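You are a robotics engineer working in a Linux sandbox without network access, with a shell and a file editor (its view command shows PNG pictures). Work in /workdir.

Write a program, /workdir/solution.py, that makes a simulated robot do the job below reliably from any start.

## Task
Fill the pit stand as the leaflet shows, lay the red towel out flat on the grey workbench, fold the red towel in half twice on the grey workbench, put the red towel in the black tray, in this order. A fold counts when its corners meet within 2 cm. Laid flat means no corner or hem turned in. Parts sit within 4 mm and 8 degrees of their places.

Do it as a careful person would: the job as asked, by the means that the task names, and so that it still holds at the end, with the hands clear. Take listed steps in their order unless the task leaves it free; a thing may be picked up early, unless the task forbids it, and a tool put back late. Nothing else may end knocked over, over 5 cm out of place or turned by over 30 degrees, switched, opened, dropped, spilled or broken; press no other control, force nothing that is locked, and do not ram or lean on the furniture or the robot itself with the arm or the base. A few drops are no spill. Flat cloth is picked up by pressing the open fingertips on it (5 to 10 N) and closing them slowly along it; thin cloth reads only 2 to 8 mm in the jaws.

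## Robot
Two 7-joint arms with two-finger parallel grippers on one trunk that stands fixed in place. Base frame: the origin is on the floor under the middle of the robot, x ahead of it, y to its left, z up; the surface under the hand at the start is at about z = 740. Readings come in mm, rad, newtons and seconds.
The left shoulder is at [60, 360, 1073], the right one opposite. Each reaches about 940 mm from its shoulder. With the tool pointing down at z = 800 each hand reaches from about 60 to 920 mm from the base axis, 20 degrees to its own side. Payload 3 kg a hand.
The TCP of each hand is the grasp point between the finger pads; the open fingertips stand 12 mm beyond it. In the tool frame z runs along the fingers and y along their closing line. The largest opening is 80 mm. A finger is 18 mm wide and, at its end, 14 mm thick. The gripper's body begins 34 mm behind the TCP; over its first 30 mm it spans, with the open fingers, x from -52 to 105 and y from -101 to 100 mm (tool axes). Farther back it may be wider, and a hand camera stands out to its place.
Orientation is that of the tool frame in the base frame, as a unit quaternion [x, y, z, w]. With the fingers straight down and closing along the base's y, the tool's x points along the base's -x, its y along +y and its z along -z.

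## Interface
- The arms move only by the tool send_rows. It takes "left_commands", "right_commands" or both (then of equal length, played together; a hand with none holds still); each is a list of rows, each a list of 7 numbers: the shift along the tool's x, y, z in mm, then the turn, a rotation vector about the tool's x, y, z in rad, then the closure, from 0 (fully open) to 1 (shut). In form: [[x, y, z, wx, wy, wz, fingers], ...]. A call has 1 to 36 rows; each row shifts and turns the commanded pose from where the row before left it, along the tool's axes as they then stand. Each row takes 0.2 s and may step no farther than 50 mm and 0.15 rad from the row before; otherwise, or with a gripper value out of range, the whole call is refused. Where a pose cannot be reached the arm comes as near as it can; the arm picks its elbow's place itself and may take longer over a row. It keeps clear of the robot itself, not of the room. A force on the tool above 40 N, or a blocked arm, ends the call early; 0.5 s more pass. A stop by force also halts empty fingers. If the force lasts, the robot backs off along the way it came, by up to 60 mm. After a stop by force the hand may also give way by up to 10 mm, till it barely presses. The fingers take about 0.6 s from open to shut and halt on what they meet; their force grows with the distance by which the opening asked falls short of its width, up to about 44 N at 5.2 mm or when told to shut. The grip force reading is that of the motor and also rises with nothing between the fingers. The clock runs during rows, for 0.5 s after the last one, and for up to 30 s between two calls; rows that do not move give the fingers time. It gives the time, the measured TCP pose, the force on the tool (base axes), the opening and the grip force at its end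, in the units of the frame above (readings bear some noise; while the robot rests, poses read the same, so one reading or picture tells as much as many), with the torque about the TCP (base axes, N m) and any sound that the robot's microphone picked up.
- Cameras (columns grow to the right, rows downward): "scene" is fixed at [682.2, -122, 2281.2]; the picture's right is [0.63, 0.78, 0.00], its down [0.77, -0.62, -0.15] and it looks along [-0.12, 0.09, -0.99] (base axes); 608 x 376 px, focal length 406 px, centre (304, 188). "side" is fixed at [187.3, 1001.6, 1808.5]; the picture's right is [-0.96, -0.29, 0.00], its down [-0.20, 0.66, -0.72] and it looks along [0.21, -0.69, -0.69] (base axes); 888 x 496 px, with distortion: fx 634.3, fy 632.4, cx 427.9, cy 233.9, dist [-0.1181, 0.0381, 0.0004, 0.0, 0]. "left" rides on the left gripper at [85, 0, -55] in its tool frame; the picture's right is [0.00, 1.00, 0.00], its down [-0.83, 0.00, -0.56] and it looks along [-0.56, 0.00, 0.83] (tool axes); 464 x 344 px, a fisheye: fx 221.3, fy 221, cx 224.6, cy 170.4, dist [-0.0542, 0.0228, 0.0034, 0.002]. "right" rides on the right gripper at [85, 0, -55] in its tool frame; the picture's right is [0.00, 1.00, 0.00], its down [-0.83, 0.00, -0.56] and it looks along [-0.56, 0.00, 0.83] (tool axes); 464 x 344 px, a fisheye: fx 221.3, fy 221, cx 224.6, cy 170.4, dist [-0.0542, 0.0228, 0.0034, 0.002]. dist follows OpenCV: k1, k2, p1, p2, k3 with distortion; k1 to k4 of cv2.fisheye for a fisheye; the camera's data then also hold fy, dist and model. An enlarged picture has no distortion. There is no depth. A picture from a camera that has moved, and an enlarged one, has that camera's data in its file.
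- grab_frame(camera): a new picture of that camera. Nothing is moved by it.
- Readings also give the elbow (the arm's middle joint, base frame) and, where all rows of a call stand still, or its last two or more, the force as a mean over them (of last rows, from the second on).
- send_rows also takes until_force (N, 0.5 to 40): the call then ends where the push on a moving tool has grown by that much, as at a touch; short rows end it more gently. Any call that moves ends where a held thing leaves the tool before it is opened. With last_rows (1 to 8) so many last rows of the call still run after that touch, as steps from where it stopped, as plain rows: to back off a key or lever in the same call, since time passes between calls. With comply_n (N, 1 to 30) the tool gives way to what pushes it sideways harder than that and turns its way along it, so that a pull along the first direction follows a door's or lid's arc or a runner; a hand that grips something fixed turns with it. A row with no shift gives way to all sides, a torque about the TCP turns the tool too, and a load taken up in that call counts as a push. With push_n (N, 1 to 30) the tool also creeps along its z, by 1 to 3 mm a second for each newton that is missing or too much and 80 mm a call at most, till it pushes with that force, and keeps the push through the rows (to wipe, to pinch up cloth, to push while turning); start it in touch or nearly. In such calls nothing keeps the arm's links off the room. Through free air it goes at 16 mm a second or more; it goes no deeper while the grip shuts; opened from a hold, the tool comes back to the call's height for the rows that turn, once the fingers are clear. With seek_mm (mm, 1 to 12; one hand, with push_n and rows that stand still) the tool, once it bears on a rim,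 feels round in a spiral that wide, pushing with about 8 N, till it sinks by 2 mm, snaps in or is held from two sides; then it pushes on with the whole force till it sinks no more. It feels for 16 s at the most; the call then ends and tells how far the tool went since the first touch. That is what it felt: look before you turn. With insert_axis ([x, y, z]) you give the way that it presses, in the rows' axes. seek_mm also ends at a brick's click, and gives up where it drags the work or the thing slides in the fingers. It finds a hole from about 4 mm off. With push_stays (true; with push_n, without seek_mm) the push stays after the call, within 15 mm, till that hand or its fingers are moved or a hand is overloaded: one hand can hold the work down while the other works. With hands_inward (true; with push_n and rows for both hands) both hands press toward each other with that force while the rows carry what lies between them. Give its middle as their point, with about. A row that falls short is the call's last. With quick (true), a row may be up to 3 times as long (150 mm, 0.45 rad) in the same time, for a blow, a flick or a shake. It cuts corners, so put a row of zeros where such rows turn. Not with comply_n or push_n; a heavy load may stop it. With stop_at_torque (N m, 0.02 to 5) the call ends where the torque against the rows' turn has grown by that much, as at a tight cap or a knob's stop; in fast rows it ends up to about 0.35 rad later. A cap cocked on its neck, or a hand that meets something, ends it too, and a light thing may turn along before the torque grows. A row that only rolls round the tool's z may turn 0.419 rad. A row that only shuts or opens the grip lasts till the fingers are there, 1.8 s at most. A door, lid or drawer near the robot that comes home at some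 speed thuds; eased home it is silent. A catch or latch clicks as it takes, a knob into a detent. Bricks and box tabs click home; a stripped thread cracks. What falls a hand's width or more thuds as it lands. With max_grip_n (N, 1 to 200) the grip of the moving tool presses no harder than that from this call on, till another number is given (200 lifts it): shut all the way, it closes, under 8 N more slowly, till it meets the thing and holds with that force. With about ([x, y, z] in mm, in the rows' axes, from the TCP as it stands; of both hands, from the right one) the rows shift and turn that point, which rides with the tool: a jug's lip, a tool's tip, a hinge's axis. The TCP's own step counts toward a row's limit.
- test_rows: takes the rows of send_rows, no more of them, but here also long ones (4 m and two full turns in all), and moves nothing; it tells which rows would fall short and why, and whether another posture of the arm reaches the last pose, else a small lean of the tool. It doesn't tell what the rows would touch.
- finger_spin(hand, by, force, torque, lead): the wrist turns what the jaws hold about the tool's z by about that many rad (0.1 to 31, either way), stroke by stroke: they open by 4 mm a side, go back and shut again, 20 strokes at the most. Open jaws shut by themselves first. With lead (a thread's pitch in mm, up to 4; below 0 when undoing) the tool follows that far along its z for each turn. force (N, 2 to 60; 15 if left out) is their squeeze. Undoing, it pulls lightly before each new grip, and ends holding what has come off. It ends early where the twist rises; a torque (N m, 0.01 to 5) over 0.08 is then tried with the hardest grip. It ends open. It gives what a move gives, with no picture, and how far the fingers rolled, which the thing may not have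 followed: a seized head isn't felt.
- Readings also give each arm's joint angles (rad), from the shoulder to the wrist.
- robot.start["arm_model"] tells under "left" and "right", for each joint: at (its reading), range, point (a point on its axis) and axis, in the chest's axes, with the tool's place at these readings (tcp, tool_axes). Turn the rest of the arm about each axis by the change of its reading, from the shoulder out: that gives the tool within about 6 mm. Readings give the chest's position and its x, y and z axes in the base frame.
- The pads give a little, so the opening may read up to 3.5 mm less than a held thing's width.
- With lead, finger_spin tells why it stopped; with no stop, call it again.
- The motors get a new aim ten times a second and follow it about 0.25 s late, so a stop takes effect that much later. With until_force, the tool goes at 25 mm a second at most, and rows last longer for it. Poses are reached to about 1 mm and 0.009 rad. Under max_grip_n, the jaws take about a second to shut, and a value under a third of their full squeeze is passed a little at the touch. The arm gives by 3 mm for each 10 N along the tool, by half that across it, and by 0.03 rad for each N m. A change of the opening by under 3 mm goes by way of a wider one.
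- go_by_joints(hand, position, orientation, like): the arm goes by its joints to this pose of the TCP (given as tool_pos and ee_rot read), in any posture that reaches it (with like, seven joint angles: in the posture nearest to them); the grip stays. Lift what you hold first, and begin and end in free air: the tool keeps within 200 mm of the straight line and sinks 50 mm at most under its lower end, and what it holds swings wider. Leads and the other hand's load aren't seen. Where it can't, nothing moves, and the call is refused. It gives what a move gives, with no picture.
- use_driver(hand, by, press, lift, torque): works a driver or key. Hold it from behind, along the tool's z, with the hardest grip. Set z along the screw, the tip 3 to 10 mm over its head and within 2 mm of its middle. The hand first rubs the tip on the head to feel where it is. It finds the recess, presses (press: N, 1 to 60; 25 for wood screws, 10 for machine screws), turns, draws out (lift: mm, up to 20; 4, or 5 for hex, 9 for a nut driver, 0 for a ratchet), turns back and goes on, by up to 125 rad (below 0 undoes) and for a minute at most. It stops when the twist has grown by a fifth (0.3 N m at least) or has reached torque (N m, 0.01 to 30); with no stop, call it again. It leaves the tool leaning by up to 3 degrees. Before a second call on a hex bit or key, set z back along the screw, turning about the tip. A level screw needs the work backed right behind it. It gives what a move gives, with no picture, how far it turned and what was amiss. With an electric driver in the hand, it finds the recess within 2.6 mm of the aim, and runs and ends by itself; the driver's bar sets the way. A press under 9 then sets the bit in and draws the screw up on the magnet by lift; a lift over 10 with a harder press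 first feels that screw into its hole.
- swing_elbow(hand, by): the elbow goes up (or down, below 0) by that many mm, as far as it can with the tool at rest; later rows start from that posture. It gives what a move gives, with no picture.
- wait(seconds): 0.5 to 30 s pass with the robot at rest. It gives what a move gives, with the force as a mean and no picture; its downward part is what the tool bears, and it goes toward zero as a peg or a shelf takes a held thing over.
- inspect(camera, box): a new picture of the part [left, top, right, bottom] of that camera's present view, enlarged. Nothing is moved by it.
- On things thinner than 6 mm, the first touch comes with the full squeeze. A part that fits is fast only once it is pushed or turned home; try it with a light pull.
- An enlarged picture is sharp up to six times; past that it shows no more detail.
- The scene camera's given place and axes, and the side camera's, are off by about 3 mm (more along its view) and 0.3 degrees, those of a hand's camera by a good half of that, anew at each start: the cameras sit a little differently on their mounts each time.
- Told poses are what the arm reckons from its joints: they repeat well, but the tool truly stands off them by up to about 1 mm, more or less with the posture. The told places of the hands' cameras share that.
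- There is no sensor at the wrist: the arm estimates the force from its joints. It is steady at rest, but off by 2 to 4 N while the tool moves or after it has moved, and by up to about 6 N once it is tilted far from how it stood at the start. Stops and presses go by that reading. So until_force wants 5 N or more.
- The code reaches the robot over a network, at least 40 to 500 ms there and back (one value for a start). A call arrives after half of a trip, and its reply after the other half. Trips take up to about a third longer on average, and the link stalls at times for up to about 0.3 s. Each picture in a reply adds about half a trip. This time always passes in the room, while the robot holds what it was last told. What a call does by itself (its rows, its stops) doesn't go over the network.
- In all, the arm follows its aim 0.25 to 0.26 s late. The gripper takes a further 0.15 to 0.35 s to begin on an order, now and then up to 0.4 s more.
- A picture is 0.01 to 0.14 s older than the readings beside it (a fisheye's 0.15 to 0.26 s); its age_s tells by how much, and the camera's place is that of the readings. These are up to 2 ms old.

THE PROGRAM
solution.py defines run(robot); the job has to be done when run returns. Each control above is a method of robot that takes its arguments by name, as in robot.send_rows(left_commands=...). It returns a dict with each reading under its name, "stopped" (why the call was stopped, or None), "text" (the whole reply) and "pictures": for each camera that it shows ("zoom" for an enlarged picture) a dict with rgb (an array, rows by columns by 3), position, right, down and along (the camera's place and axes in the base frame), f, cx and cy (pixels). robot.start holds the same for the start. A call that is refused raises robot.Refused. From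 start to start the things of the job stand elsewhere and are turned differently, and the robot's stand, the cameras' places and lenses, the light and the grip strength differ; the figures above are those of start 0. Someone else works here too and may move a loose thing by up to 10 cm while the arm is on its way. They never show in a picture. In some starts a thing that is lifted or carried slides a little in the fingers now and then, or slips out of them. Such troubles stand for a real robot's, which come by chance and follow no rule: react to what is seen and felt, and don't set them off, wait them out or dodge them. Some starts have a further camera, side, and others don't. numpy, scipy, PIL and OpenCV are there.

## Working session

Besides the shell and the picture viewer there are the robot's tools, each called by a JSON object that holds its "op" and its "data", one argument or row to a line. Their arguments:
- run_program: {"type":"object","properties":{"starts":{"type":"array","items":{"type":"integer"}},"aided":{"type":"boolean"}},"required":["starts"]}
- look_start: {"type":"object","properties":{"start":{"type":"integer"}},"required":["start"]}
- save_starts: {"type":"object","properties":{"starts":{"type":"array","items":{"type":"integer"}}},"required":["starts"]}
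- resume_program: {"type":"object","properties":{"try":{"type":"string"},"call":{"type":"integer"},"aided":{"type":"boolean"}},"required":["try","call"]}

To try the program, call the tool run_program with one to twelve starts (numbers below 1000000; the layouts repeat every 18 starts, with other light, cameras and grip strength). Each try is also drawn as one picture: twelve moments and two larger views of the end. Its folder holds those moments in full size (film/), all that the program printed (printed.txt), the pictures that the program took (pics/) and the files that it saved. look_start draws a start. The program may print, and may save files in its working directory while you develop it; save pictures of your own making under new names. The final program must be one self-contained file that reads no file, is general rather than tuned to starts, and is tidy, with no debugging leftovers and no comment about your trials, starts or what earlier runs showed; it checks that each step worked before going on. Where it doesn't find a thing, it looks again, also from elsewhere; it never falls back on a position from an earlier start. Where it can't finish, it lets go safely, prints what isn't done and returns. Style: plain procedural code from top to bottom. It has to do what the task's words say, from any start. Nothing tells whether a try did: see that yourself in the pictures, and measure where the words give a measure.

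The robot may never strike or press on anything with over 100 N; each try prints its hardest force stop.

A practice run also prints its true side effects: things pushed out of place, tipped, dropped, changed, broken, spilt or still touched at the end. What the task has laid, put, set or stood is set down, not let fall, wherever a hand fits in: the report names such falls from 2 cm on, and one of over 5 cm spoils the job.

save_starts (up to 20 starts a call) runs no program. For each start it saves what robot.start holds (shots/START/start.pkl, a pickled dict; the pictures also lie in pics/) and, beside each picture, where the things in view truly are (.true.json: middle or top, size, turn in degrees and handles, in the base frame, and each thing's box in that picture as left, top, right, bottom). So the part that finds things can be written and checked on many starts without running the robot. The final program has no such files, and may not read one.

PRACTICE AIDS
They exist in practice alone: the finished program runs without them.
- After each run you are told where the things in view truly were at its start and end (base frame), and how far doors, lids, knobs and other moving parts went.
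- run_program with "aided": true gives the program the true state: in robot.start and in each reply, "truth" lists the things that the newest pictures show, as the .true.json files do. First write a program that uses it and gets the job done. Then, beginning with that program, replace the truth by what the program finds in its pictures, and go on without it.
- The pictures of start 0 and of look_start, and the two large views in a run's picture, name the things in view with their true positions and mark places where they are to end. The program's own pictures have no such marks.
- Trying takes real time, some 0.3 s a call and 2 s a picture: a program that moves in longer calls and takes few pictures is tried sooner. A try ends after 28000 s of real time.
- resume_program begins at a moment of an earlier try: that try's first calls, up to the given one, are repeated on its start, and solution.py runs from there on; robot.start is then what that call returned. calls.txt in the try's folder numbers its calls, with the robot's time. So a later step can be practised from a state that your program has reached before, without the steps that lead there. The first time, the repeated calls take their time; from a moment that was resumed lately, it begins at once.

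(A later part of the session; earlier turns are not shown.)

```bash
cd /workdir && cat src/a_core.py
```

```text
"""Fill the pit stand, lay the red towel flat, fold it twice and put it in the tray.

Lengths are in mm. A pose is a 4 x 4 matrix in the base frame. Angles are in degrees,
except for joint angles and rotation vectors.
"""
import contextlib
import itertools

import cv2
import numpy as np
from scipy import ndimage
from scipy.optimize import least_squares
from scipy.spatial.transform import Rotation

HANDS = ('left', 'right')
OTHER = {'left': 'right', 'right': 'left'}
SIDE = {'left': 1.0, 'right': -1.0}
BENCH_Z = 740.0
HOVER_Z = BENCH_Z + 210.0
UP = np.array([0.0, 0.0, 1.0])
FULL_OPENING = 80.0

# What the program has learned so far in this run.
S = {}


class Trouble(Exception):
    """A step did not work."""


# ---------------------------------------------------------------- poses

def unit(v):
    v = np.asarray(v, float)
    return v / (np.linalg.norm(v, axis=-1, keepdims=True) + 1e-12)


def length(v):
    return np.linalg.norm(v, axis=-1)


def heading(v):
    return float(np.degrees(np.arctan2(v[1], v[0])))


def way(angle):
    """The level unit vector with this heading."""
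    return np.array([np.cos(np.radians(angle)), np.sin(np.radians(angle)), 0.0])


def wrap(angle, period=360.0):
    return (angle + period / 2) % period - period / 2


def at_height(p, z):
    return np.array([p[0], p[1], z], float)


def shift(x, y=None, z=None):
    pose = np.eye(4)
    pose[:3, 3] = x if y is None else (x, y, z)
    return pose


def turn(axis, angle):
    pose = np.eye(4)
    pose[:3, :3] = Rotation.from_rotvec(unit(axis) * np.radians(angle)).as_matrix()
    return pose


def nudge(six):
    """The pose given by a shift and a rotation vector."""
    pose = shift(six[:3])
    pose[:3, :3] = Rotation.from_rotvec(six[3:]).as_matrix()
    return pose


def frame(origin, y_axis, z_axis):
    z = unit(z_axis)
    x = unit(np.cross(y_axis, z))
    pose = shift(origin)
    pose[:3, :3] = np.column_stack([x, np.cross(z, x), z])
    return pose


def inverse(pose):
    return np.linalg.inv(pose)


def place_of(pose):
    return pose[..., :3, 3].copy()


def carry(pose, points):
    return np.asarray(points, float) @ pose[:3, :3].T + pose[:3, 3]


def raised(pose, by):
    return shift(0, 0, by) @ pose


def raised_to(pose, z):
    return raised(pose, z - pose[2, 3])


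def angle_between(a, b):
    return float(np.degrees(Rotation.from_matrix(a[:3, :3].T @ b[:3, :3]).magnitude()))


def pointing_down(place, camera_heading, lean=0.0):
    """A tool pose with its camera on the given side; a positive lean lowers the camera."""
    return frame(place, way(camera_heading - 90), -UP) @ turn([0, 1, 0], -lean)


def blend(a, b, parts):
    """Poses on the straight way from a to b."""
    parts = np.asarray(parts, float)[:, None]
    spin = Rotation.from_matrix(a[:3, :3].T @ b[:3, :3]).as_rotvec()
    poses = np.tile(np.eye(4), (len(parts), 1, 1))
    poses[:, :3, :3] = a[:3, :3] @ Rotation.from_rotvec(parts * spin).as_matrix()
    poses[:, :3, 3] = a[:3, 3] + parts * (b[:3, 3] - a[:3, 3])
    return poses


def block(pose, size, corner=0.0):
    """A piece of an obstacle: a box that stands on the pose's origin, with rounded upright edges."""
    return pose @ shift(0, 0, size[2] / 2), np.asarray(size, float) / 2, corner


def box_corners(centre, size):
    return np.asarray(centre, float) + np.array(list(itertools.product((-.5, .5), repeat=3))) * size


# ---------------------------------------------------------------- the arms' kinematics

# Balls that cover the right arm when it stands straight up: link, place from the shoulder, radius.
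ARM_BALLS = np.array([
    (0, 0, 0, -270, 85), (1, 0, 0, -170, 64), (1, 0, -25, -90, 62), (1, 0, -70, 0, 62),
    (2, 0, 70, 0, 62), (2, 0, 0, 0, 62), (2, 0, 35, 80, 62), (2, 0, 0, 160, 62),
    (3, 0, 0, 230, 60), (3, 82, 60, 316, 55), (4, 82, 0, 316, 55), (4, 82, -60, 316, 55),
    (4, 30, -25, 375, 56), (5, 0, 0, 455, 60), (5, 0, 40, 520, 50), (5, 0, 75, 575, 40),
    (5, 0, 88, 635, 42), (5, 0, 82, 700, 52), (5, 0, 35, 700, 52), (6, 0, -5, 700, 52),
    (6, -45, 0, 700, 52), (6, -88, 0, 660, 50), (6, -88, 0, 715, 50), (7, -88, 0, 770, 48)], float)
# Balls that cover the hand and its camera, and one finger at zero opening: place from the TCP, radius.
HAND_BALLS = np.array(
    [(-58, 0, -122, 32), (-28, 0, -60, 24), (86, 0, -58, 22), (55, 0, -78, 15)]
    + [(0, y, -55, 23) for y in (-82, -55, -28, 0, 28, 55, 82)]
    + [(0, y, -78, 28) for y in (-75, -38, 0, 38, 75)], float)
FINGER_BALLS = np.array([(0, 15, -28, 12), (0, 11, -12, 11), (0, 6, 4, 9)], float)
FIRST_HAND_BALL = len(ARM_BALLS)
FIRST_FINGER_BALL = FIRST_HAND_BALL + len(HAND_BALLS)
LOAD_BALLS = 3
RADII = np.concatenate([ARM_BALLS[:, 4], HAND_BALLS[:, 3], FINGER_BALLS[:, 3], FINGER_BALLS[:, 3],
                        [15.0] * LOAD_BALLS])
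JOINT_MARGIN = 0.1
STRETCHED_ELBOW = 0.62
HAND_TO_HAND_GAP = 6.0


def link_motions(points, axes, angles):
    """How each link is moved when the joints turn by the angles (postures x 7)."""
    motions = [np.tile(np.eye(4), (len(angles), 1, 1))]
    for point, axis, angle in zip(points, axes, angles.T):
        skew = np.cross(np.eye(3), axis)
        step = motions[0].copy()
        step[:, :3, :3] += (np.sin(angle)[:, None, None] * skew
                            + (1 - np.cos(angle))[:, None, None] * (skew @ skew))
        step[:, :3, 3] = point - step[:, :3, :3] @ point
        motions.append(motions[-1] @ step)
    return np.stack(motions, 1)


def read_arm(start, hand):
    """The arm's joints and tool as they stand with all joint angles at zero."""
    told = start['arm_model'][hand]
    chest = np.array(start['chest position'])
    points, axes = chest + told['point'], unit(told['axis'])
    tool = shift(chest + told['tcp'])
    tool[:3, :3] = Rotation.from_matrix(np.array(told['tool_axes']).T).as_matrix()
    back = link_motions(points, axes, -np.array([told['at']]))[0]
    limits = np.array(told['range']) + [JOINT_MARGIN, -JOINT_MARGIN]
    limits[3, 0] = STRETCHED_ELBOW
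    return {'points': np.array([carry(m, p) for m, p in zip(back, points)]),
            'axes': np.array([m[:3, :3] @ a for m, a in zip(back, axes)]),
            'tool': back[7] @ tool, 'low': limits[:, 0], 'high': limits[:, 1]}


def shoulder(hand):
    return S['arms'][hand]['points'][0]


def tool_poses(hand, joints):
    arm = S['arms'][hand]
    return link_motions(arm['points'], arm['axes'], joints)[:, 7] @ arm['tool']


def solve_joints(hand, joints, goals, rounds, keep_first=False):
    """Moves each posture to its goal by the least joint motion, as the controller does."""
    arm = S['arms'][hand]
    for done in range(rounds + 1):
        motions = link_motions(arm['points'], arm['axes'], joints)
        tool = motions[:, 7] @ arm['tool']
        spin = Rotation.from_matrix(goals[:, :3, :3] @ tool[:, :3, :3].transpose(0, 2, 1)).as_rotvec()
        miss = np.hstack([(goals[:, :3, 3] - tool[:, :3, 3]) / 300, spin])
        if done == rounds:
            return joints, length(miss) < 0.006
        axes = np.einsum('njab,jb->nja', motions[:, :7, :3, :3], arm['axes'])
        points = np.einsum('njab,jb->nja', motions[:, :7, :3, :3], arm['points']) + motions[:, :7, :3, 3]
        effect = np.concatenate([np.cross(axes, tool[:, None, :3, 3] - points) / 300, axes], 2)
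        if keep_first:
            effect[:, 0] = 0
        gram = effect.transpose(0, 2, 1) @ effect + 1e-4 * np.eye(6)
        step = (effect @ np.linalg.solve(gram, miss[..., None]))[..., 0]
        joints = joints + step / np.maximum(1, np.abs(step).max(1, keepdims=True) / 0.5)


def ball_places(hand, joints, opening):
    """Where the balls of the arm, the hand and what it holds are (postures x balls x 3)."""
    arm = S['arms'][hand]
    finger = FINGER_BALLS[:, :3] + [0, opening / 2, 0]
    on_tool = np.vstack([HAND_BALLS[:, :3], finger, finger * [1, -1, 1], S['load'][hand]])
    at_zero = np.vstack([arm['points'][0] + ARM_BALLS[:, 1:4] * [1, -SIDE[hand], 1], carry(arm['tool'], on_tool)])
    links = np.concatenate([ARM_BALLS[:, 0].astype(int), [7] * len(on_tool)])
    motions = link_motions(arm['points'], arm['axes'], joints)[:, links]
    return np.einsum('nkab,kb->nka', motions[..., :3, :3], at_zero) + motions[..., :3, 3]


def set_load(hand, ends=((0, 0, -50), (0, 0, -50))):
    """Tells the planner from where to where, in the tool frame, the held thing reaches."""
    S['load'][hand] = np.linspace(ends[0], ends[1], LOAD_BALLS)


def distance_to(obstacle, points):
    """How far the points are from the named obstacle; below 0 inside it."""
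    distances = []
    for pose, half, corner in S['obstacles'][obstacle]:
        beyond = np.abs((points - pose[:3, 3]) @ pose[:3, :3]) - half + (corner, corner, 0)
        aside = length(np.maximum(beyond[..., :2], 0)) + np.minimum(beyond[..., :2].max(-1), 0) - corner
        beyond = np.stack([aside, beyond[..., 2]], -1)
        distances.append(length(np.maximum(beyond, 0)) + np.minimum(beyond.max(-1), 0))
    return np.min(distances, 0)


def ball_gap(a, radii_a, b, radii_b):
    squares = (a * a).sum(-1)[..., :, None] + (b * b).sum(-1)[..., None, :] - 2 * a @ np.swapaxes(b, -1, -2)
    return (np.sqrt(np.maximum(squares, 0)) - radii_a[:, None] - radii_b).min((-1, -2))


def room_gap(balls, ignore=()):
    """The least gap from the arm to the bench, the known obstacles and its own base."""
    spare = (RADII + np.where(np.arange(len(RADII)) < FIRST_HAND_BALL, 10, 0))[:balls.shape[1]]
    gap = (balls[:, 4:FIRST_FINGER_BALL, 2] - spare[4:FIRST_FINGER_BALL]).min(1) - BENCH_Z
    for name in S['obstacles']:
        if name not in ignore:
            gap = np.minimum(gap, (distance_to(name, balls[:, 7:]) - spare[7:]).min(1))
    return np.minimum(gap, ball_gap(balls[:, :7], RADII[:7], balls[:, 16:], spare[16:]) - 20)


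def arms_gap(balls, other_balls):
    """The least gap between the two arms, fingers and loads apart."""
    n = FIRST_FINGER_BALL
    spare = RADII[:n] + np.where(np.arange(n) < FIRST_HAND_BALL, 5, 0)
    return ball_gap(balls[..., :n, :], spare, other_balls[..., :n, :], spare) - HAND_TO_HAND_GAP


def balls_now(hand):
    return ball_places(hand, joints_of(hand)[None], width_of(hand))


def gap_cost(gap):
    return 30.0 / (np.clip(gap, 0, 40) + 4.0)


def ways_to_do(hand, options, opening, ignore=(), other_arm=None):
    """The postures in which the arm gets through an option's poses, the best first.

    An option is a dict with 'poses' (equally many in each) and 'cost'. The other arm is given by its balls.
    After troubles, chance has a say, so that a way that has failed is not tried again and again.
    """
    arm = S['arms'][hand]
    swings = np.array([0, .4, -.4, .8, -.8, 1.2, -1.2, 1.6, -1.6])
    paths = np.array([np.concatenate([o['poses'][:1]] + [blend(a, b, (1 / 3, 2 / 3, 1)) for a, b
                                                          in zip(o['poses'], o['poses'][1:])]) for o in options])
    which = np.repeat(np.arange(len(options)), len(swings))
    swing = np.tile(swings, len(options))
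    first = paths[which, 0]
    wrist = first[:, :3, 3] - 207 * first[:, :3, 2] - shoulder(hand)
    bearing = np.arctan2(wrist[:, 1], wrist[:, 0])
    joints = np.tile([0, 0.3, 0, 2.1, 0, 0.9, 0], (len(which), 1))
    joints[:, 0] = -SIDE[hand] * (bearing + swing)
    joints[:, 2] = SIDE[hand] * swing
    roll = tool_poses(hand, joints)[:, :3, :3].transpose(0, 2, 1) @ first[:, :3, :3]
    joints[:, 6] = -SIDE[hand] * np.arctan2(roll[:, 1, 0] - roll[:, 0, 1], roll[:, 0, 0] + roll[:, 1, 1])
    joints, _ = solve_joints(hand, joints, first, 12, keep_first=True)
    middle = (arm['low'] + arm['high']) / 2
    joints = middle + wrap(joints - middle, 2 * np.pi)
    track, least = joints[:, None][:, :0], np.full(len(which), np.inf)
    for k in range(paths.shape[1]):
        joints, good = solve_joints(hand, joints, paths[which, k], 3)
        balls = ball_places(hand, joints, opening)
        least = np.minimum(least, room_gap(balls[:, :-LOAD_BALLS], ignore))
        if other_arm is not None:
            least = np.minimum(least, arms_gap(balls, other_arm))
        good &= (least > 0) & (joints > arm['low']).all(1) & (joints < arm['high']).all(1)
        track = np.concatenate([track, joints[:, None]], 1)
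        joints, track, least, which, swing = (a[good] for a in (joints, track, least, which, swing))
        if not len(which):
            return []
    slack = np.minimum(track - arm['low'], arm['high'] - track).min((1, 2))
    cost = (np.array([options[i]['cost'] for i in which]) + gap_cost(least) + np.abs(swing)
            + 0.2 / (np.minimum(slack, 0.5) + 0.06) + 0.15 * np.abs(track[:, 0] - joints_of(hand)).max(1)
            + 1.5 * S['troubles'] * S['chance'].random(len(options))[which])
    return [dict(options[which[i]], cost=cost[i], joints=track[i]) for i in np.argsort(cost)]


def best_pair(options, opening, ignore=()):
    """The best way for both arms to get through their poses together, or None."""
    ways = {h: ways_to_do(h, options[h], opening, ignore)[:60] for h in HANDS}
    if not all(ways.values()):
        return None
    balls = {h: np.array([ball_places(h, w['joints'], opening) for w in ways[h]], np.float32) for h in HANDS}
    right_costs = np.array([w['cost'] for w in ways['right']])
    best = None
    for left, left_balls in zip(ways['left'], balls['left']):
        if best and left['cost'] + right_costs[0] + gap_cost(np.inf) >= best['cost']:
            break
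        gap = arms_gap(balls['right'], left_balls).min(1)
        cost = np.where(gap > 0, left['cost'] + right_costs + gap_cost(gap), np.inf)
        if cost.min() < (best['cost'] if best else np.inf):
            best = {'cost': cost.min(), 'left': left, 'right': ways['right'][cost.argmin()]}
    return best


# ---------------------------------------------------------------- moving

def pose_of(hand):
    pose = shift(S['now'][hand + '_tool_pos'])
    pose[:3, :3] = Rotation.from_quat(S['now'][hand + '_ee_rot']).as_matrix()
    return pose


def joints_of(hand):
    return np.array(S['now'][hand + '_joint angles'])


def width_of(hand):
    return S['now'][hand + '_width']


def force_on(hand):
    return np.array(S['now'][hand + '_ft_force'])


def call(control, **arguments):
    """Uses one of the robot's controls and keeps its readings."""
    try:
        reply = getattr(S['robot'], control)(**arguments)
    except S['robot'].Refused as refusal:
        raise Trouble(f'{control} was refused: {refusal}')
    S['now'].update(reply)
    return reply


def move(steps, pace=40.0, may_stop=False, **manner):
    """Takes one hand or both through their steps; tells why it was stopped, or None.

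    A step is a pose to go to in a straight line, or an opening to take for one row.
    The pace is in mm a row.
    """
    rows = {h: [] for h in steps}
    last = {h: pose_of(h) for h in steps}
    for goals in zip(*steps.values()):
        count = 1
        for hand, goal in zip(steps, goals):
            if np.ndim(goal):
                count = max(count, int(np.ceil(max(length(place_of(goal - last[hand])) / pace,
                                                   angle_between(last[hand], goal) / 8.0))))
        for hand, goal in zip(steps, goals):
            if not np.ndim(goal):
                S['opening'][hand], goal = float(np.clip(goal, 0, FULL_OPENING)), last[hand]
            for pose in blend(last[hand], goal, np.arange(1, count + 1) / count):
                change = inverse(last[hand]) @ pose
                rows[hand].append([*change[:3, 3].tolist(), *Rotation.from_matrix(change[:3, :3]).as_rotvec().tolist(),
                                   1 - S['opening'][hand] / FULL_OPENING])
                last[hand] = pose
    for begin in range(0, max(map(len, rows.values())), 36):
        stopped = call('send_rows', **{h + '_commands': r[begin:begin + 36] for h, r in rows.items()},
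                       **manner)['stopped']
        if stopped and not may_stop:
            raise Trouble(stopped)
        if stopped:
            return stopped
    return None


def joint_way_gap(hand, *stations):
    """The least gap on the way through the postures; where the hand sags, the way counts as blocked."""
    joints = np.concatenate([np.linspace(a, b, 25) for a, b in zip(stations, stations[1:])])
    balls = ball_places(hand, joints[2:-2], width_of(hand))
    lowest = (balls[:, FIRST_HAND_BALL:, 2] - RADII[FIRST_HAND_BALL:]).min(1)
    sag = lowest.min() - min(lowest[0] - 20, lowest[-1] - 20, BENCH_Z + 100)
    return min(room_gap(balls).min(), arms_gap(balls, balls_now(OTHER[hand])).min(), sag)


def go_by_joints(hand, goal):
    begin = joints_of(hand)
    poses = tool_poses(hand, np.linspace(begin, goal, 3))
    bulge = place_of(poses[1] - (poses[0] + poses[2]) / 2)
    legs = 1 if length(bulge) < 120 else 3
    for joints in np.linspace(begin, goal, legs + 1)[1:]:
        pose = tool_poses(hand, joints[None])[0]
        stopped = call('go_by_joints', hand=hand, position=pose[:3, 3].tolist(), like=joints.tolist(),
                       orientation=Rotation.from_matrix(pose[:3, :3]).as_quat().tolist())['stopped']
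        if stopped:
            raise Trouble(stopped)


def sidestep(hand, joints):
    """The posture itself or, if it is close to the other arm, one with the tool drawn away from that arm."""
    def gap(postures):
        return arms_gap(ball_places(hand, postures, width_of(hand)), balls_now(OTHER[hand]))

    arm, pose = S['arms'][hand], tool_poses(hand, joints[None])[0]
    if gap(joints[None]) > 70:
        return joints
    goals = np.array([shift(140 * way(angle) + up * UP) @ pose for angle in range(0, 360, 30) for up in (0, 70)])
    postures, good = solve_joints(hand, np.tile(joints, (len(goals), 1)), goals, 6)
    postures = postures[good & (postures > arm['low']).all(1) & (postures < arm['high']).all(1)]
    return max(postures, key=lambda p: min(joint_way_gap(hand, joints, p), 15) + gap(p[None]) / 12, default=joints)


def detours(hand, first, last):
    """Ways between two postures: the direct one, some with the tool kept high, and some with the arm drawn back."""
    arm, direct = S['arms'][hand], np.linspace(first, last, 5)
    poses = tool_poses(hand, direct)
    ways = [direct[:0]]
    for height in poses[[0, -1], 2, 3].max() + (0, 70):
        goals = np.array([raised_to(pose, max(pose[2, 3], height)) for pose in poses[1:-1]])
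        ways.append(solve_joints(hand, direct[1:-1], goals, 6)[0])
    ways += [direct[2:3] + [SIDE[hand] * aside, -back, 0, -back * straighten, 0, 0, 0]
             for back in (0, .2, .4, .7) for aside in (0, -.3, .3, -.6) for straighten in (0, .7, -.7)]
    return [[first, *np.clip(between, arm['low'], arm['high']), last] for between in ways]


def travel(hand, goal):
    """Brings the arm into a posture by a clear way."""
    stations = [joints_of(hand), goal]
    if joint_way_gap(hand, *stations) < 12:
        first, last = (sidestep(hand, joints) for joints in stations)
        detour = max(detours(hand, first, last), key=lambda postures: min(joint_way_gap(hand, *postures), 15))
        if joint_way_gap(hand, *detour) < min(joint_way_gap(hand, first, first) - 2, 0):
            raise Trouble(f'the {hand} arm has no clear way')
        stations[1:1] = detour
    for before, joints in zip(stations, stations[1:]):
        if np.abs(joints - before).max() > 0.01:
            go_by_joints(hand, joints)


def rise(hand, z=HOVER_Z):
    """Lifts the hand straight up, as near to the height as the arm can go without touching anything."""
    arm, pose, joints = S['arms'][hand], pose_of(hand), joints_of(hand)[None]
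    top, before = pose[2, 3], -np.inf
    for height in np.linspace(top, z, 9):
        joints, good = solve_joints(hand, joints, raised_to(pose, height)[None], 3)
        balls = ball_places(hand, joints, width_of(hand))
        gaps = np.append(room_gap(balls[:, :FIRST_HAND_BALL]), arms_gap(balls, balls_now(OTHER[hand])))
        if (not good[0] or (joints < arm['low'] - 0.04).any() or (joints > arm['high'] + 0.04).any()
                or (gaps < np.minimum(before - 1, 0)).any()):
            break
        top, before = height, gaps
    if top > pose[2, 3] + 5:
        move({hand: [raised_to(pose, top)]})


def go_to_one_of(hand, options, opening=None, ignore=()):
    """Brings the hand to the first pose of the best option and returns that option."""
    ways = ways_to_do(hand, options, width_of(hand) if opening is None else opening, ignore, balls_now(OTHER[hand]))
    if not ways:
        raise Trouble(f'the {hand} hand cannot reach {place_of(options[0]["poses"][-1]).round()}')
    travel(hand, ways[0]['joints'][0])
    return ways[0]


def parking(hand, off_the_bench=False):
    right_side = (70, 345, -90) if off_the_bench else (330, 20, -40)
    offset = (130, 330, -60) if hand == 'left' else right_side
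    return {'poses': [pointing_down(shoulder(hand) + offset, heading(offset) + 180)], 'cost': 0}


def park(hand, off_the_bench=False):
    """Takes the arm out of the way of the other arm, or out of the view of the whole bench."""
    option = parking(hand, off_the_bench)
    if length(place_of(pose_of(hand) - option['poses'][0])) > 20:
        rise(hand)
        go_to_one_of(hand, [option])


def prepare(robot):
    S.clear()
    S.update(robot=robot, now=dict(robot.start), obstacles={}, load={}, parked={},
             troubles=0, chance=np.random.default_rng(0),
             arms={h: read_arm(robot.start, h) for h in HANDS},
             opening={h: min(robot.start[h + '_width'], FULL_OPENING) for h in HANDS})
    for hand in HANDS:
        set_load(hand)
        joints = ways_to_do(hand, [parking(hand)], FULL_OPENING)[0]['joints']
        S['parked'][hand] = ball_places(hand, joints, FULL_OPENING)
```

```bash
cd /workdir && cat src/e_stand.py
```

```text
# ---------------------------------------------------------------- holding parts

# How far above its foot a part is gripped: from its top end, and from its side.
END_GRIP = {'tube': 47.0, 'battery': 45.0, 'driver': 80.0}
SIDE_GRIP = {'tube': 14.0, 'battery': 13.0, 'driver': 47.0}
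# The turn about its axis after which a part looks the same.
SAME_AFTER = {'tube': 15, 'battery': 180, 'driver': 60}
# How freely a part shifts along and turns about the axes of the tool that holds it.
IN_THE_FINGERS = {'tube': np.array([6, 6, 6, .01, .2, .002]), 'battery': np.array([6, 6, 6, .01, .2, .05]),
                  'driver': np.array([6, 6, 6, .03, .2, .01])}
LIFT = 125.0
PLAY = 13.0


def thickness(part, held):
    """How wide the part is between the fingers, given its pose in the tool frame."""
    return float(np.ptp(solid_of(part['kind'], held)[:, 1]))


def fingers_of(hand):
    finger = np.array([(x * wide, y, z) for x in (-1, 1) for z, wide, thick in ((12, 9.5, 14), (-34, 11, 26))
                       for y in (width_of(hand) / 2, width_of(hand) / 2 + thick)])
    return [carry(pose_of(hand), finger * (1, side, 1)) for side in (-1, 1)]


def hold(hand, part, pose):
    """Keeps that the hand holds the part, which is now in this pose."""
    held = inverse(pose_of(hand)) @ pose
    S['held'][hand], part['let go'] = (part, held), False
    set_load(hand, carry(held, [(0, 0, 10), 2 * middle_of(SHAPES[part['kind']]) - 10 * UP]))
    forget(part['name'])


def check_hold(hand):
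    part, held = S['held'][hand]
    if not thickness(part, held) - 9 < width_of(hand) < thickness(part, held) + 5:
        raise Trouble(f'the {part["name"]} is not in the {hand} hand')


def grip(hand, part, pose):
    """Shuts the fingers on the part, which is in this pose."""
    hold(hand, part, pose)
    if move({hand: [0.0]}, may_stop=True):
        move({hand: [0.0]})
    check_hold(hand)


def let_go(hand, by=PLAY):
    move({hand: [width_of(hand) + by]}, may_stop=True)
    S['held'].pop(hand, None)
    set_load(hand)


def find_in_hand(hand, view):
    """The pose of the held part, which may have slid or swung in the fingers, as the hand's camera sees it."""
    part, held = S['held'][hand]
    shape, tool = SHAPES[part['kind']], pose_of(hand)
    slips = [tool @ turn([0, 1, 0], swing) @ held @ shift(0, 0, slid) for swing in range(-32, 33, 8) for slid in (-16, -8, 0, 8)]
    starts = [(tool @ held, 0.8), (tool @ held, 2.5)] + [(p, 1.2) for p in best_matches(view, shape, part['colour'], slips, 0.7)]
    fits = [refine(view, shape, start, IN_THE_FINGERS[part['kind']], spread, tool, fingers_of(hand)) for start, spread in starts]
    pose, share = max(fits, key=lambda fit: fit[1] - 0.005 * apart(part['kind'], fit[0], tool @ held))
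    S['score'] = [round(f[1], 2) for f in fits]
    if share < 0.45:
        raise Trouble(f'the {part["name"]} is not seen in the {hand} hand')
    hold(hand, part, pose)
    return pose


def look_at_held(hand):
    check_hold(hand)
    part, held = S['held'][hand]
    solid = solid_of(part['kind'], pose_of(hand) @ held)
    return find_in_hand(hand, look(hand, np.vstack([solid + 15 * axis for axis in np.vstack([np.eye(3), -np.eye(3)])])))


def lower_to_touch(hand, pose, force=6.0):
    """Goes slowly to the pose; tells whether the hand met something on the way."""
    return bool(move({hand: [pose]}, pace=4.0, may_stop=True, until_force=force))


# ---------------------------------------------------------------- picking up and putting down

def end_grips(part):
    """The ways to hold a part from its top end, each with the least cost of seating it so."""
    kind = part['kind']
    spins = {'tube': range(0, 360, 15), 'battery': range(0, 360, 90), 'driver': range(0, 360, 60)}[kind]
    grips = [{'grip': pointing_down([0, 0, END_GRIP[kind]], spin, lean), 'spin': spin, 'lean': lean, 'cost': 0}
             for spin in spins for lean in (0, -12, 12, -24, -34)]
    costs = {}
    for hand in HANDS:
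        for seating in ways_to_seat(hand, part, grips, 7.0):
            costs.setdefault((hand, seating['spin'] % SAME_AFTER[kind], seating['lean']), seating['cost'])
    return {hand: [dict(g, cost=costs[key] + abs(g['lean']) / 8) for g in grips
                   for key in [(hand, g['spin'] % SAME_AFTER[kind], g['lean'])] if key in costs] for hand in HANDS}


def side_grips(part, pose):
    """The ways to take a lying part from above, with the camera on the side of its top or of its foot."""
    place = carry(pose, [0, 0, SIDE_GRIP[part['kind']]])
    floor = solid_of(part['kind'], pose)[:, 2].min()
    return [{'grip': inverse(pose) @ pointing_down(at_height(place, max(place[2], floor + 13 + min(abs(lean), 25) / 10)),
                                                   heading(pose[:3, 2]) + end, lean), 'spin': end, 'lean': lean, 'cost': abs(lean) / 5}
            for end in (0, 180) for lean in (22, 12, 0, -12, -25, -40)]


def go_together(a, b):
    """Tells whether two hands can hold one part with these grips."""
    return ball_gap(carry(a, HAND_BALLS[:, :3]), HAND_BALLS[:, 3],
                    carry(b, HAND_BALLS[:, :3]), HAND_BALLS[:, 3]) > HAND_TO_HAND_GAP + 4


def ways_with(hand, part, grips, pose, play=PLAY, ignore=()):
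    """The ways to come down on the part in this pose with one of the grips, the best first."""
    ways = []
    widths = [round(thickness(part, inverse(g['grip'])) / 2) * 2 for g in grips]
    for width in set(widths):
        options = [dict(g, poses=[raised(pose @ g['grip'], LIFT), pose @ g['grip']])
                   for g, w in zip(grips, widths) if w == width]
        ways += ways_to_do(hand, options, width + play, (part['name'], *ignore), S['parked'][OTHER[hand]])
    return sorted(ways, key=lambda w: w['cost'])


def hindrance(hand, tool, point, ignore):
    """A cost for how nearly something stands between the point and the hand's camera."""
    sight = np.linspace(point, place_of(tool @ S['mount'][hand]), 20)[1:]
    return np.clip(20 - min(distance_to(name, sight).min() for name in S['obstacles'] if name not in ignore), 0, 30) / 6


def ways_to_pick(hand, part, pose, grips):
    """Prefers grips that keep off the shirt and let the camera see the part."""
    grips = [dict(g, cost=g['cost'] + hindrance(hand, raised(pose @ g['grip'], LIFT), centre_of(part), [part['name']]))
             for g in grips]
    return (ways_with(hand, part, grips, pose)
            or [dict(w, cost=w['cost'] + 8, snug=True) for w in ways_with(hand, part, grips, pose, 6.0, ['shirt', 'towel'])])


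def ways_to_seat(hand, part, grips, play):
    """Prefers grips that let the camera see the hole."""
    rim = raised(seat_of(part), HOLE_DEPTH)
    grips = [dict(g, cost=g['cost'] + hindrance(hand, rim @ g['grip'], place_of(rim), ['stand', part['name']]) ** 2 / 5)
             for g in grips]
    return ways_with(hand, part, grips, seat_of(part), play)


def alike(kind, pose):
    """The poses in which a resting part looks as it does in this one."""
    middle = shift(carry(pose, middle_of(SHAPES[kind])))
    step = 180 if kind == 'battery' else 3 if pose[2, 2] > 0.9 else 360
    return [middle @ turn(UP, spin) @ inverse(middle) @ pose for spin in range(0, 360, step)]


def neighbours(part, within):
    loose = [p for p in S['parts'] if p is not part and p['name'] in S['poses'] and not p['seated']]
    return [p for p in loose if length(centre_of(p) - centre_of(part)) < within]


def look_at_part(hand, part):
    """Finds the part and its neighbours anew from close by; tells how far it is from where it was thought to be."""
    before, centre = S['poses'][part['name']], centre_of(part)
    view = look(hand, box_corners(centre, (150, 150, 70)))
    for other in neighbours(part, 70):
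        pose = find_part(view, other, centre_of(other), 12)
        if pose is not None:
            note(other['name'], other['kind'], pose)
    pose = find_part(view, part, centre, lenience=0.1)
    if pose is None:
        pose = find_part(chart(hand, (centre[:2] - 220).astype(int), (centre[:2] + 220).astype(int), 1.6), part)
    if pose is None:
        forget(part['name'])
        part['not at'] = [before]
        raise Trouble(f'the {part["name"]} is no longer where it was')
    pose = min(alike(part['kind'], pose), key=lambda p: angle_between(p, before))
    note(part['name'], part['kind'], pose)
    return apart(part['kind'], pose, before)


def pick(hand, part, way_in):
    """Takes the part up; False, with nothing touched, if it lies otherwise than was planned for."""
    park(OTHER[hand])
    rise(hand)
    travel(hand, way_in['joints'][0])
    if look_at_part(hand, part) > 9:
        return False
    pose = S['poses'][part['name']]
    tool, width = pose @ way_in['grip'], thickness(part, inverse(way_in['grip']))
    S['opening'][hand] = width + (7.0 if way_in.get('snug') else PLAY)
    move({hand: [raised(tool, LIFT - 20), raised_to(tool, solid_of(part['kind'], pose)[:, 2].max() + 24)]}, pace=20.0)
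    lower_to_touch(hand, tool, 8.0)
    if pose_of(hand)[2, 3] > tool[2, 3] + 4:
        raise Trouble(f'the hand met something on its way down to the {part["name"]}')
    grip(hand, part, pose)
    move({hand: [raised(tool, 15), raised(tool, LIFT)]}, pace=25.0)
    look_at_held(hand)
    return True


def shared_place():
    """The place on the bench that is most free and well within the reach of both hands."""
    places = np.array([(x, y, BENCH_Z) for x in range(380, 621, 15) for y in range(-150, 181, 15)])
    far = np.max([length((places - shoulder(hand))[:, :2]) for hand in HANDS], 0)
    return places[np.argmax(np.minimum(free_room(places), 110) - 0.25 * np.abs(far - 580))]


def spare_place(away_from):
    """A free place, within the left hand's reach, where a part is in nobody's way."""
    places = np.array([(x, y, BENCH_Z) for x in range(330, 720, 15) for y in range(-150, 620, 15)])
    apart = np.minimum(length((places - away_from)[:, :2]), length(places - shared_place()))
    reach = length((places - shoulder('left'))[:, :2])
    return places[np.argmax(3 * np.minimum(free_room(places), 70) + np.minimum(apart, 220) - 0.2 * np.abs(reach - 500))]


def put_down(hand, place):
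    """Sets the held part down: upright if it is held so, else with its foot toward the right arm."""
    park(OTHER[hand])
    rise(hand)
    part, held = S['held'][hand]
    axis = held[:3, 2]
    endwise = abs(axis[2]) > 0.7
    square = -45 if endwise and part['kind'] == 'driver' else wrap(np.degrees(np.arctan2(-axis[0], -axis[2])), 90)
    options = []
    for camera, lean in itertools.product(range(0, 360, 20), (square, -40, -20, 0)):
        tool = pointing_down(place, camera, lean)
        solid = solid_of(part['kind'], tool @ held)
        tool = shift(place - at_height((solid.min(0) + solid.max(0)) / 2, solid[:, 2].min())) @ tool
        askew = wrap(heading((tool @ held)[:3, 2]) - heading(place - shoulder('right')))
        options.append({'poses': [raised(tool, LIFT), tool], 'cost': abs(lean - square) + (not endwise) * abs(askew) / 60})
    tool = go_to_one_of(hand, options, width_of(hand) + PLAY)['poses'][-1]
    check_hold(hand)
    move({hand: [raised(tool, 25)]}, pace=25.0)
    lower_to_touch(hand, raised(tool, -4))
    pose = pose_of(hand) @ held
    let_go(hand)
    move({hand: [raised(tool, LIFT)]}, pace=25.0)
    rest = max((rest for rest, _ in RESTS[part['kind']]), key=lambda rest: abs(rest[2, :3] @ pose[2, :3]))
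    along = 0 if rest[2, 2] > 0.9 else 2
    note(part['name'], part['kind'], shift(at_height(place_of(pose), BENCH_Z))
         @ turn(UP, heading(pose[:3, along]) - heading(rest[:3, along])) @ rest)


def hand_over(giver, grips):
    """Passes the part, held by its side, to the other hand, which takes it by its top end with one of the grips."""
    taker = OTHER[giver]
    part, held = S['held'][giver]
    place, plans = at_height(shared_place(), BENCH_Z + 165), []
    outward = -np.sign(held[0, 2])
    grips = [g for g in grips if go_together(inverse(held), g['grip'])] or grips
    for bearing, lean in itertools.product((0, -20, 20), (45, 58)):
        tool = pointing_down(place, outward * SIDE[giver] * 90 + bearing, outward * lean)
        takes = [dict(g, poses=[tool @ held @ shift(0, 0, 55) @ g['grip']] + 2 * [tool @ held @ g['grip']])
                 for g in grips]
        gives = [{'poses': [tool, tool, tool @ shift(0, 0, -70)], 'cost': 0}]
        plans.append(best_pair({giver: gives, taker: takes}, 45.0))
    if not any(plans):
        raise Trouble(f'there is no way to pass the {part["name"]} from hand to hand')
    plan = min(filter(None, plans), key=lambda p: p['cost'])
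    travel(giver, plan[giver]['joints'][0])
    travel(taker, plan[taker]['joints'][0])
    tool, pose = pose_of(giver), look_at_held(giver)
    view = look(taker, carry(pose, box_corners(middle_of(SHAPES[part['kind']]), (70, 70, 120))))
    starts = [pose @ shift(0, 0, slid) for slid in (0, -4, 4, -8, 8)]
    fits = [refine(view, SHAPES[part['kind']], start, IN_THE_FINGERS[part['kind']], 1.2, tool, fingers_of(giver))
            for start in [pose] + best_matches(view, SHAPES[part['kind']], part['colour'], starts, 0.7)]
    log('taker', [round(f[1], 2) for f in fits], err(part, pose, tool), [err(part, f[0], tool) for f in fits])
    pose, _ = max(fits + [(pose, 0.5)], key=lambda fit: fit[1] - 0.005 * apart(part['kind'], fit[0], pose))
    take = pose @ plan[taker]['grip']
    if length(place_of(take - tool)) < 25 or angle_between(take, pose_of(taker)) > 14:
        raise Trouble(f'the {part["name"]} has slid too far in the fingers')
    S['opening'][taker] = thickness(part, inverse(plan[taker]['grip'])) + PLAY + 3
    move({taker: [pose @ shift(0, 0, 50) @ plan[taker]['grip'], S['opening'][taker]]})
    lower_to_touch(taker, take, 8.0)
    if length(place_of(pose_of(taker) - take)) > 4:
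        raise Trouble('the hands met')
    grip(taker, part, pose)
    let_go(giver, PLAY + 5)
    move({giver: [tool @ shift(0, 0, -70)]}, pace=25.0)
    check_hold(taker)


def make_room_for(part):
    """Moves the part to where both hands get at it, or else moves the loose part that stands nearest to it."""
    others = neighbours(part, 130)
    others.sort(key=lambda p: length(centre_of(p) - centre_of(part)) - 5 * centre_of(p)[2])
    for moved in [part] + others[:2]:
        pose, kind = S['poses'][moved['name']], moved['kind']
        grips = side_grips(moved, pose) if pose[2, 2] < 0.9 else [
            {'grip': pointing_down([0, 0, END_GRIP[kind]], spin, lean), 'cost': abs(lean) / 8}
            for spin in range(0, 360, 30 if kind == 'tube' else 90) for lean in (0, -15, 15, -30, -42)]
        plans = [(w['cost'], hand, w) for hand in HANDS for w in ways_to_pick(hand, moved, pose, grips)[:1]]
        if plans:
            _, hand, way_in = min(plans, key=lambda plan: plan[0])
            S['plan'] = [(round(c, 1), a, None, moved['name'], w.get('lean'), w.get('snug')) for c, a, w in plans]
            if pick(hand, moved, way_in):
                put_down(hand, shared_place() if moved is part else spare_place(centre_of(part)))
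            return
    raise Trouble(f'no hand can get at the {part["name"]}')


def take_by_its_top(part):
    """Gets the part into a hand so that it can be seated; tells which hand, or None after a step toward that."""
    pose, grips = S['poses'][part['name']], end_grips(part)
    plans = []
    for hand, dislike in (('left', 0), ('right', 3)):
        if pose[2, 2] > 0.9:
            plans += [(w['cost'] + dislike, hand, w, hand, pose) for w in ways_to_pick(hand, part, pose, grips[hand])[:1]]
            continue
        for lying in alike(part['kind'], pose):
            gives = [(give, [g['cost'] for g in grips[hand] if go_together(give['grip'], g['grip'])])
                     for give in side_grips(part, lying)]
            gives = [dict(give, cost=give['cost'] + min(takes) + dislike) for give, takes in gives if takes]
            plans += [(w['cost'], OTHER[hand], w, hand, lying) for w in ways_to_pick(OTHER[hand], part, lying, gives)[:1]]
    if not plans:
        make_room_for(part)
        return None
    _, picker, way_in, seater, pose = min(plans, key=lambda plan: plan[0])
    S['plan'] = [(round(c, 1), a, b, w.get('spin'), w.get('lean'), w.get('snug')) for c, a, w, b, _ in plans]
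    note(part['name'], part['kind'], pose)
    if not pick(picker, part, way_in):
        return None
    if seater != picker:
        hand_over(picker, grips[seater])
    return seater


# ---------------------------------------------------------------- seating parts

def held_screens(hand):
    if hand not in S['held']:
        return fingers_of(hand)
    part, held = S['held'][hand]
    return fingers_of(hand) + [carry(pose_of(hand) @ held, corners) for _, corners in SHAPES[part['kind']]]


def fit_stand(hand, view, pose, reach=0):
    """The pose of the stand near this one, and the share of its edges that the view shows there."""
    def fit(shape, start, slack, spread):
        seated = [solid_of(p['kind'], seat_of(p, start)) for p in S['parts'] if p['seated']]
        return refine(view, shape, start, slack, spread, screens=held_screens(hand) + seated)

    def best(fits):
        return max(fits, key=lambda entry: entry[1] - 0.005 * apart('stand', entry[0], pose))

    rough = pose
    if reach:
        maps = features(view, 'blue', place_of(pose), 1.4)
        _, slid = max((slide_to_match(maps, stand_shape(), pose @ turn(UP, spin), reach) for spin in (-3, -1.5, 0, 1.5, 3)),
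                      key=lambda entry: entry[0])
        rough, _ = best(fit(stand_shape(), start, ON_THE_LEVEL, 2.5) for start in (pose, slid))
    mostly_holes = stand_shape() + 2 * stand_shape()[1:]
    return best(fit(mostly_holes, rough @ shift(x, y, 0), np.array([3, 3, .5, 0, 0, .02]), 1.0)
                for x, y in itertools.product((0, -2.2, 2.2), repeat=2))


def look_at_stand(hand):
    """Finds the stand anew from the hand; tells how far it is from where it was thought to be."""
    before = S['poses']['stand']
    view = look(hand, box_corners(place_of(before), (240, 240, 20)))
    pose, share = fit_stand(hand, view, before, 20)
    if share < 0.72:
        found = find_large(chart(hand, (before[:2, 3] - 250).astype(int), (before[:2, 3] + 250).astype(int), 1.2), 'stand')
        if found is not None:
            found = min(found, found @ turn(UP, 180), key=lambda p: angle_between(p, before))
            view = look(hand, box_corners(place_of(found), (240, 240, 20)))
            pose, share = max((pose, share), fit_stand(hand, view, found, 20), key=lambda fit: fit[1])
    if share < 0.5:
        raise Trouble('the stand is not seen')
    note('stand', 'stand', raised_to(pose, BENCH_Z))
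    return apart('stand', pose, before)


def line_up(hand, gap):
    """Brings the foot of the held part over its hole, by pictures that show both; gives the tool's seated pose."""
    part, stand = S['held'][hand][0], S['poses']['stand']
    for attempt in range(6):
        check_hold(hand)
        tool, rim = pose_of(hand), raised(seat_of(part), HOLE_DEPTH)
        view = look(hand, np.vstack([solid_of(part['kind'], tool @ S['held'][hand][1]), carry(rim, ring(52, 0))]))
        pose = find_in_hand(hand, view)
        stand, share = fit_stand(hand, view, stand)
        if share < 0.35:
            raise Trouble('the stand is not seen under the part')
        seat = seat_of(part, stand)
        spin = heading(pose[:3, 0]) - heading(seat[:3, 0])
        seat = seat @ turn(UP, spin - (0 if part['kind'] == 'tube' else wrap(spin, SAME_AFTER[part['kind']])))
        over = raised(seat, HOLE_DEPTH + gap)
        off = place_of(over - pose)
        log('line_up', off.round(2).tolist(), 'ang %.1f' % angle_between(over, pose), 'share %.2f' % share, S['score'], 'stand', place_of(stand), 'held', place_of(S['held'][hand][1]), S['held'][hand][1][:3,2]*57.3, err(part, pose, tool))
        if length(off[:2]) < 0.8 + 0.2 * attempt and abs(off[2]) < 6 and angle_between(over, pose) < 1 + 0.3 * attempt:
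            return shift(off * (1, 1, 0)) @ raised(tool, seat[2, 3] - pose[2, 3])
        tool = over @ inverse(pose) @ tool
        move({hand: [raised(tool, 8), tool]}, pace=10.0)
    raise Trouble(f'the {part["name"]} does not stay over its hole')


def note_seated(part):
    part['seated'] = part['let go'] = True
    note(part['name'], part['kind'], seat_of(part))


def check_seated(hand, part):
    """Looks whether the part stands upright and home in its hole; if that is not seen, it has to be sought anew."""
    seat = seat_of(part)
    view = look(hand, np.vstack([solid_of(part['kind'], raised(seat, 10)), carry(seat, ring(60, HOLE_DEPTH))]))
    shown = [(paint, np.maximum(corners, (-99, -99, HOLE_DEPTH))) for paint, corners in SHAPES[part['kind']]]
    score, _ = slide_to_match(features(view, part['colour'], place_of(seat), 1.1), shown, seat, 7)
    log('sits %.2f' % score, part['name'])
    if score < (0.25 if part['colour'] == 'silver' else 0.4):
        part['seated'], part['not at'] = False, [seat]
        forget(part['name'])


def insert(hand):
    """Sets the held part down in its hole and lets go of it."""
    park(OTHER[hand])
    part = S['held'][hand][0]
    for _ in range(4):
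        held = S['held'][hand][1]
        grips = [{'grip': turn(UP, spin) @ inverse(held), 'cost': 0} for spin in range(0, 360, SAME_AFTER[part['kind']])]
        ways = ways_to_seat(hand, part, grips, 3.0)
        if not ways:
            raise Trouble(f'the {part["name"]} cannot be seated as it is held')
        travel(hand, ways[0]['joints'][0])
        look_at_held(hand)
        if look_at_stand(hand) < 12 and angle_between(held, S['held'][hand][1]) < 6:
            break
    else:
        raise Trouble('the stand does not keep still')
    seated = seat_of(part) @ ways[0]['grip'] @ held @ inverse(S['held'][hand][1])
    move({hand: [raised(seated, LIFT - 15), raised(seated, HOLE_DEPTH + 8)]}, pace=20.0)
    for attempt in range(4):
        seated = line_up(hand, 4.0)
        move({hand: [raised(seated, HOLE_DEPTH + 2), raised(seated, -4)]}, pace=3.0, may_stop=True, until_force=6.0)
        log('inserted', pose_of(hand)[2, 3] - seated[2, 3], force_on(hand), width_of(hand))
        if pose_of(hand)[2, 3] > seated[2, 3] + 4:
            move({hand: 4 * [0.0]}, may_stop=True, push_n=8.0, seek_mm=3.0 + attempt / 2,
                 insert_axis=(-pose_of(hand)[2, :3]).tolist())
        if pose_of(hand)[2, 3] < seated[2, 3] + 4:
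            break
        move({hand: [raised_to(pose_of(hand), seated[2, 3] + HOLE_DEPTH + 6)]}, pace=8.0)
    else:
        raise Trouble(f'the {part["name"]} does not go into its hole')
    let_go(hand, 8.0)
    note_seated(part)
    move({hand: [raised(pose_of(hand), 30), raised(pose_of(hand), LIFT)]}, pace=20.0, may_stop=True)
    check_seated(hand, part)


def free_hands():
    """Draws both hands back and sets down what they still hold."""
    for hand in HANDS:
        if hand in S['held'] and width_of(hand) < 6:
            let_go(hand, 30.0)
    if length(place_of(pose_of('left') - pose_of('right'))) < 120:
        empty = 'left' if 'right' in S['held'] else 'right'
        let_go(empty)
        move({empty: [pose_of(empty) @ shift(0, 0, -70)]}, may_stop=True)
    for hand in HANDS:
        rise(hand)
    for hand in list(S['held']):
        put_down(hand, shared_place())


def persist(step, recover, *arguments):
    """Repeats a step till it tells that it is done; after a trouble it first recovers."""
    S['troubles'], last = 0, None
    for _ in range(40):
        try:
            if last:
                recover()
            last = None
            if step(*arguments):
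                return
        except Trouble as trouble:
            log('TROUBLE', trouble)
            S['troubles'], last = S['troubles'] + 1, trouble
            if S['troubles'] > 7:
                break
    raise last or Trouble('it did not work in many tries')


def seat_part(part):
    """One step toward getting the part into its hole; tells whether it is there."""
    log('PART', part['name'])
    if part['name'] not in S['poses']:
        survey()
        if part['name'] not in S['poses'] and part['let go']:
            note_seated(part)
            return True
        part['not at'] = []
    if part['name'] not in S['poses']:
        raise Trouble(f'the {part["name"]} is not seen')
    hand = take_by_its_top(part)
    if hand:
        insert(hand)
    return part['seated']


def look_down_on_stand():
    """Finds the stand from close by, and by that how far off the camera is that first saw it."""
    require('bench', 'leaflet', 'stand')
    park('right')
    over = at_height(place_of(S['poses']['stand']), HOVER_Z - 20)
    go_to_one_of('left', [{'poses': [pointing_down(over, camera, lean)], 'cost': abs(lean + 15) / 10}
                          for camera in range(0, 360, 45) for lean in (0, -15, -30)])
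    before = place_of(S['poses']['stand'])
    calibrate('left')
    look_at_stand('left')
    correct_drift(S['seen by'].pop('stand', 'left'), place_of(S['poses']['stand']) - before)
    return True


def fill_stand():
    """Seats the parts in the leaflet's order, looks them over, and then sees to those that do not sit."""
    persist(look_down_on_stand, free_hands)
    for part in S['parts']:
        with contextlib.suppress(Trouble):
            free_hands()
            persist(seat_part, free_hands, part)
    free_hands()
    persist(look_down_on_stand, free_hands)
    for part in S['parts']:
        if part['seated']:
            check_seated('left', part)
    for part in S['parts']:
        if not part['seated']:
            persist(seat_part, free_hands, part)
```

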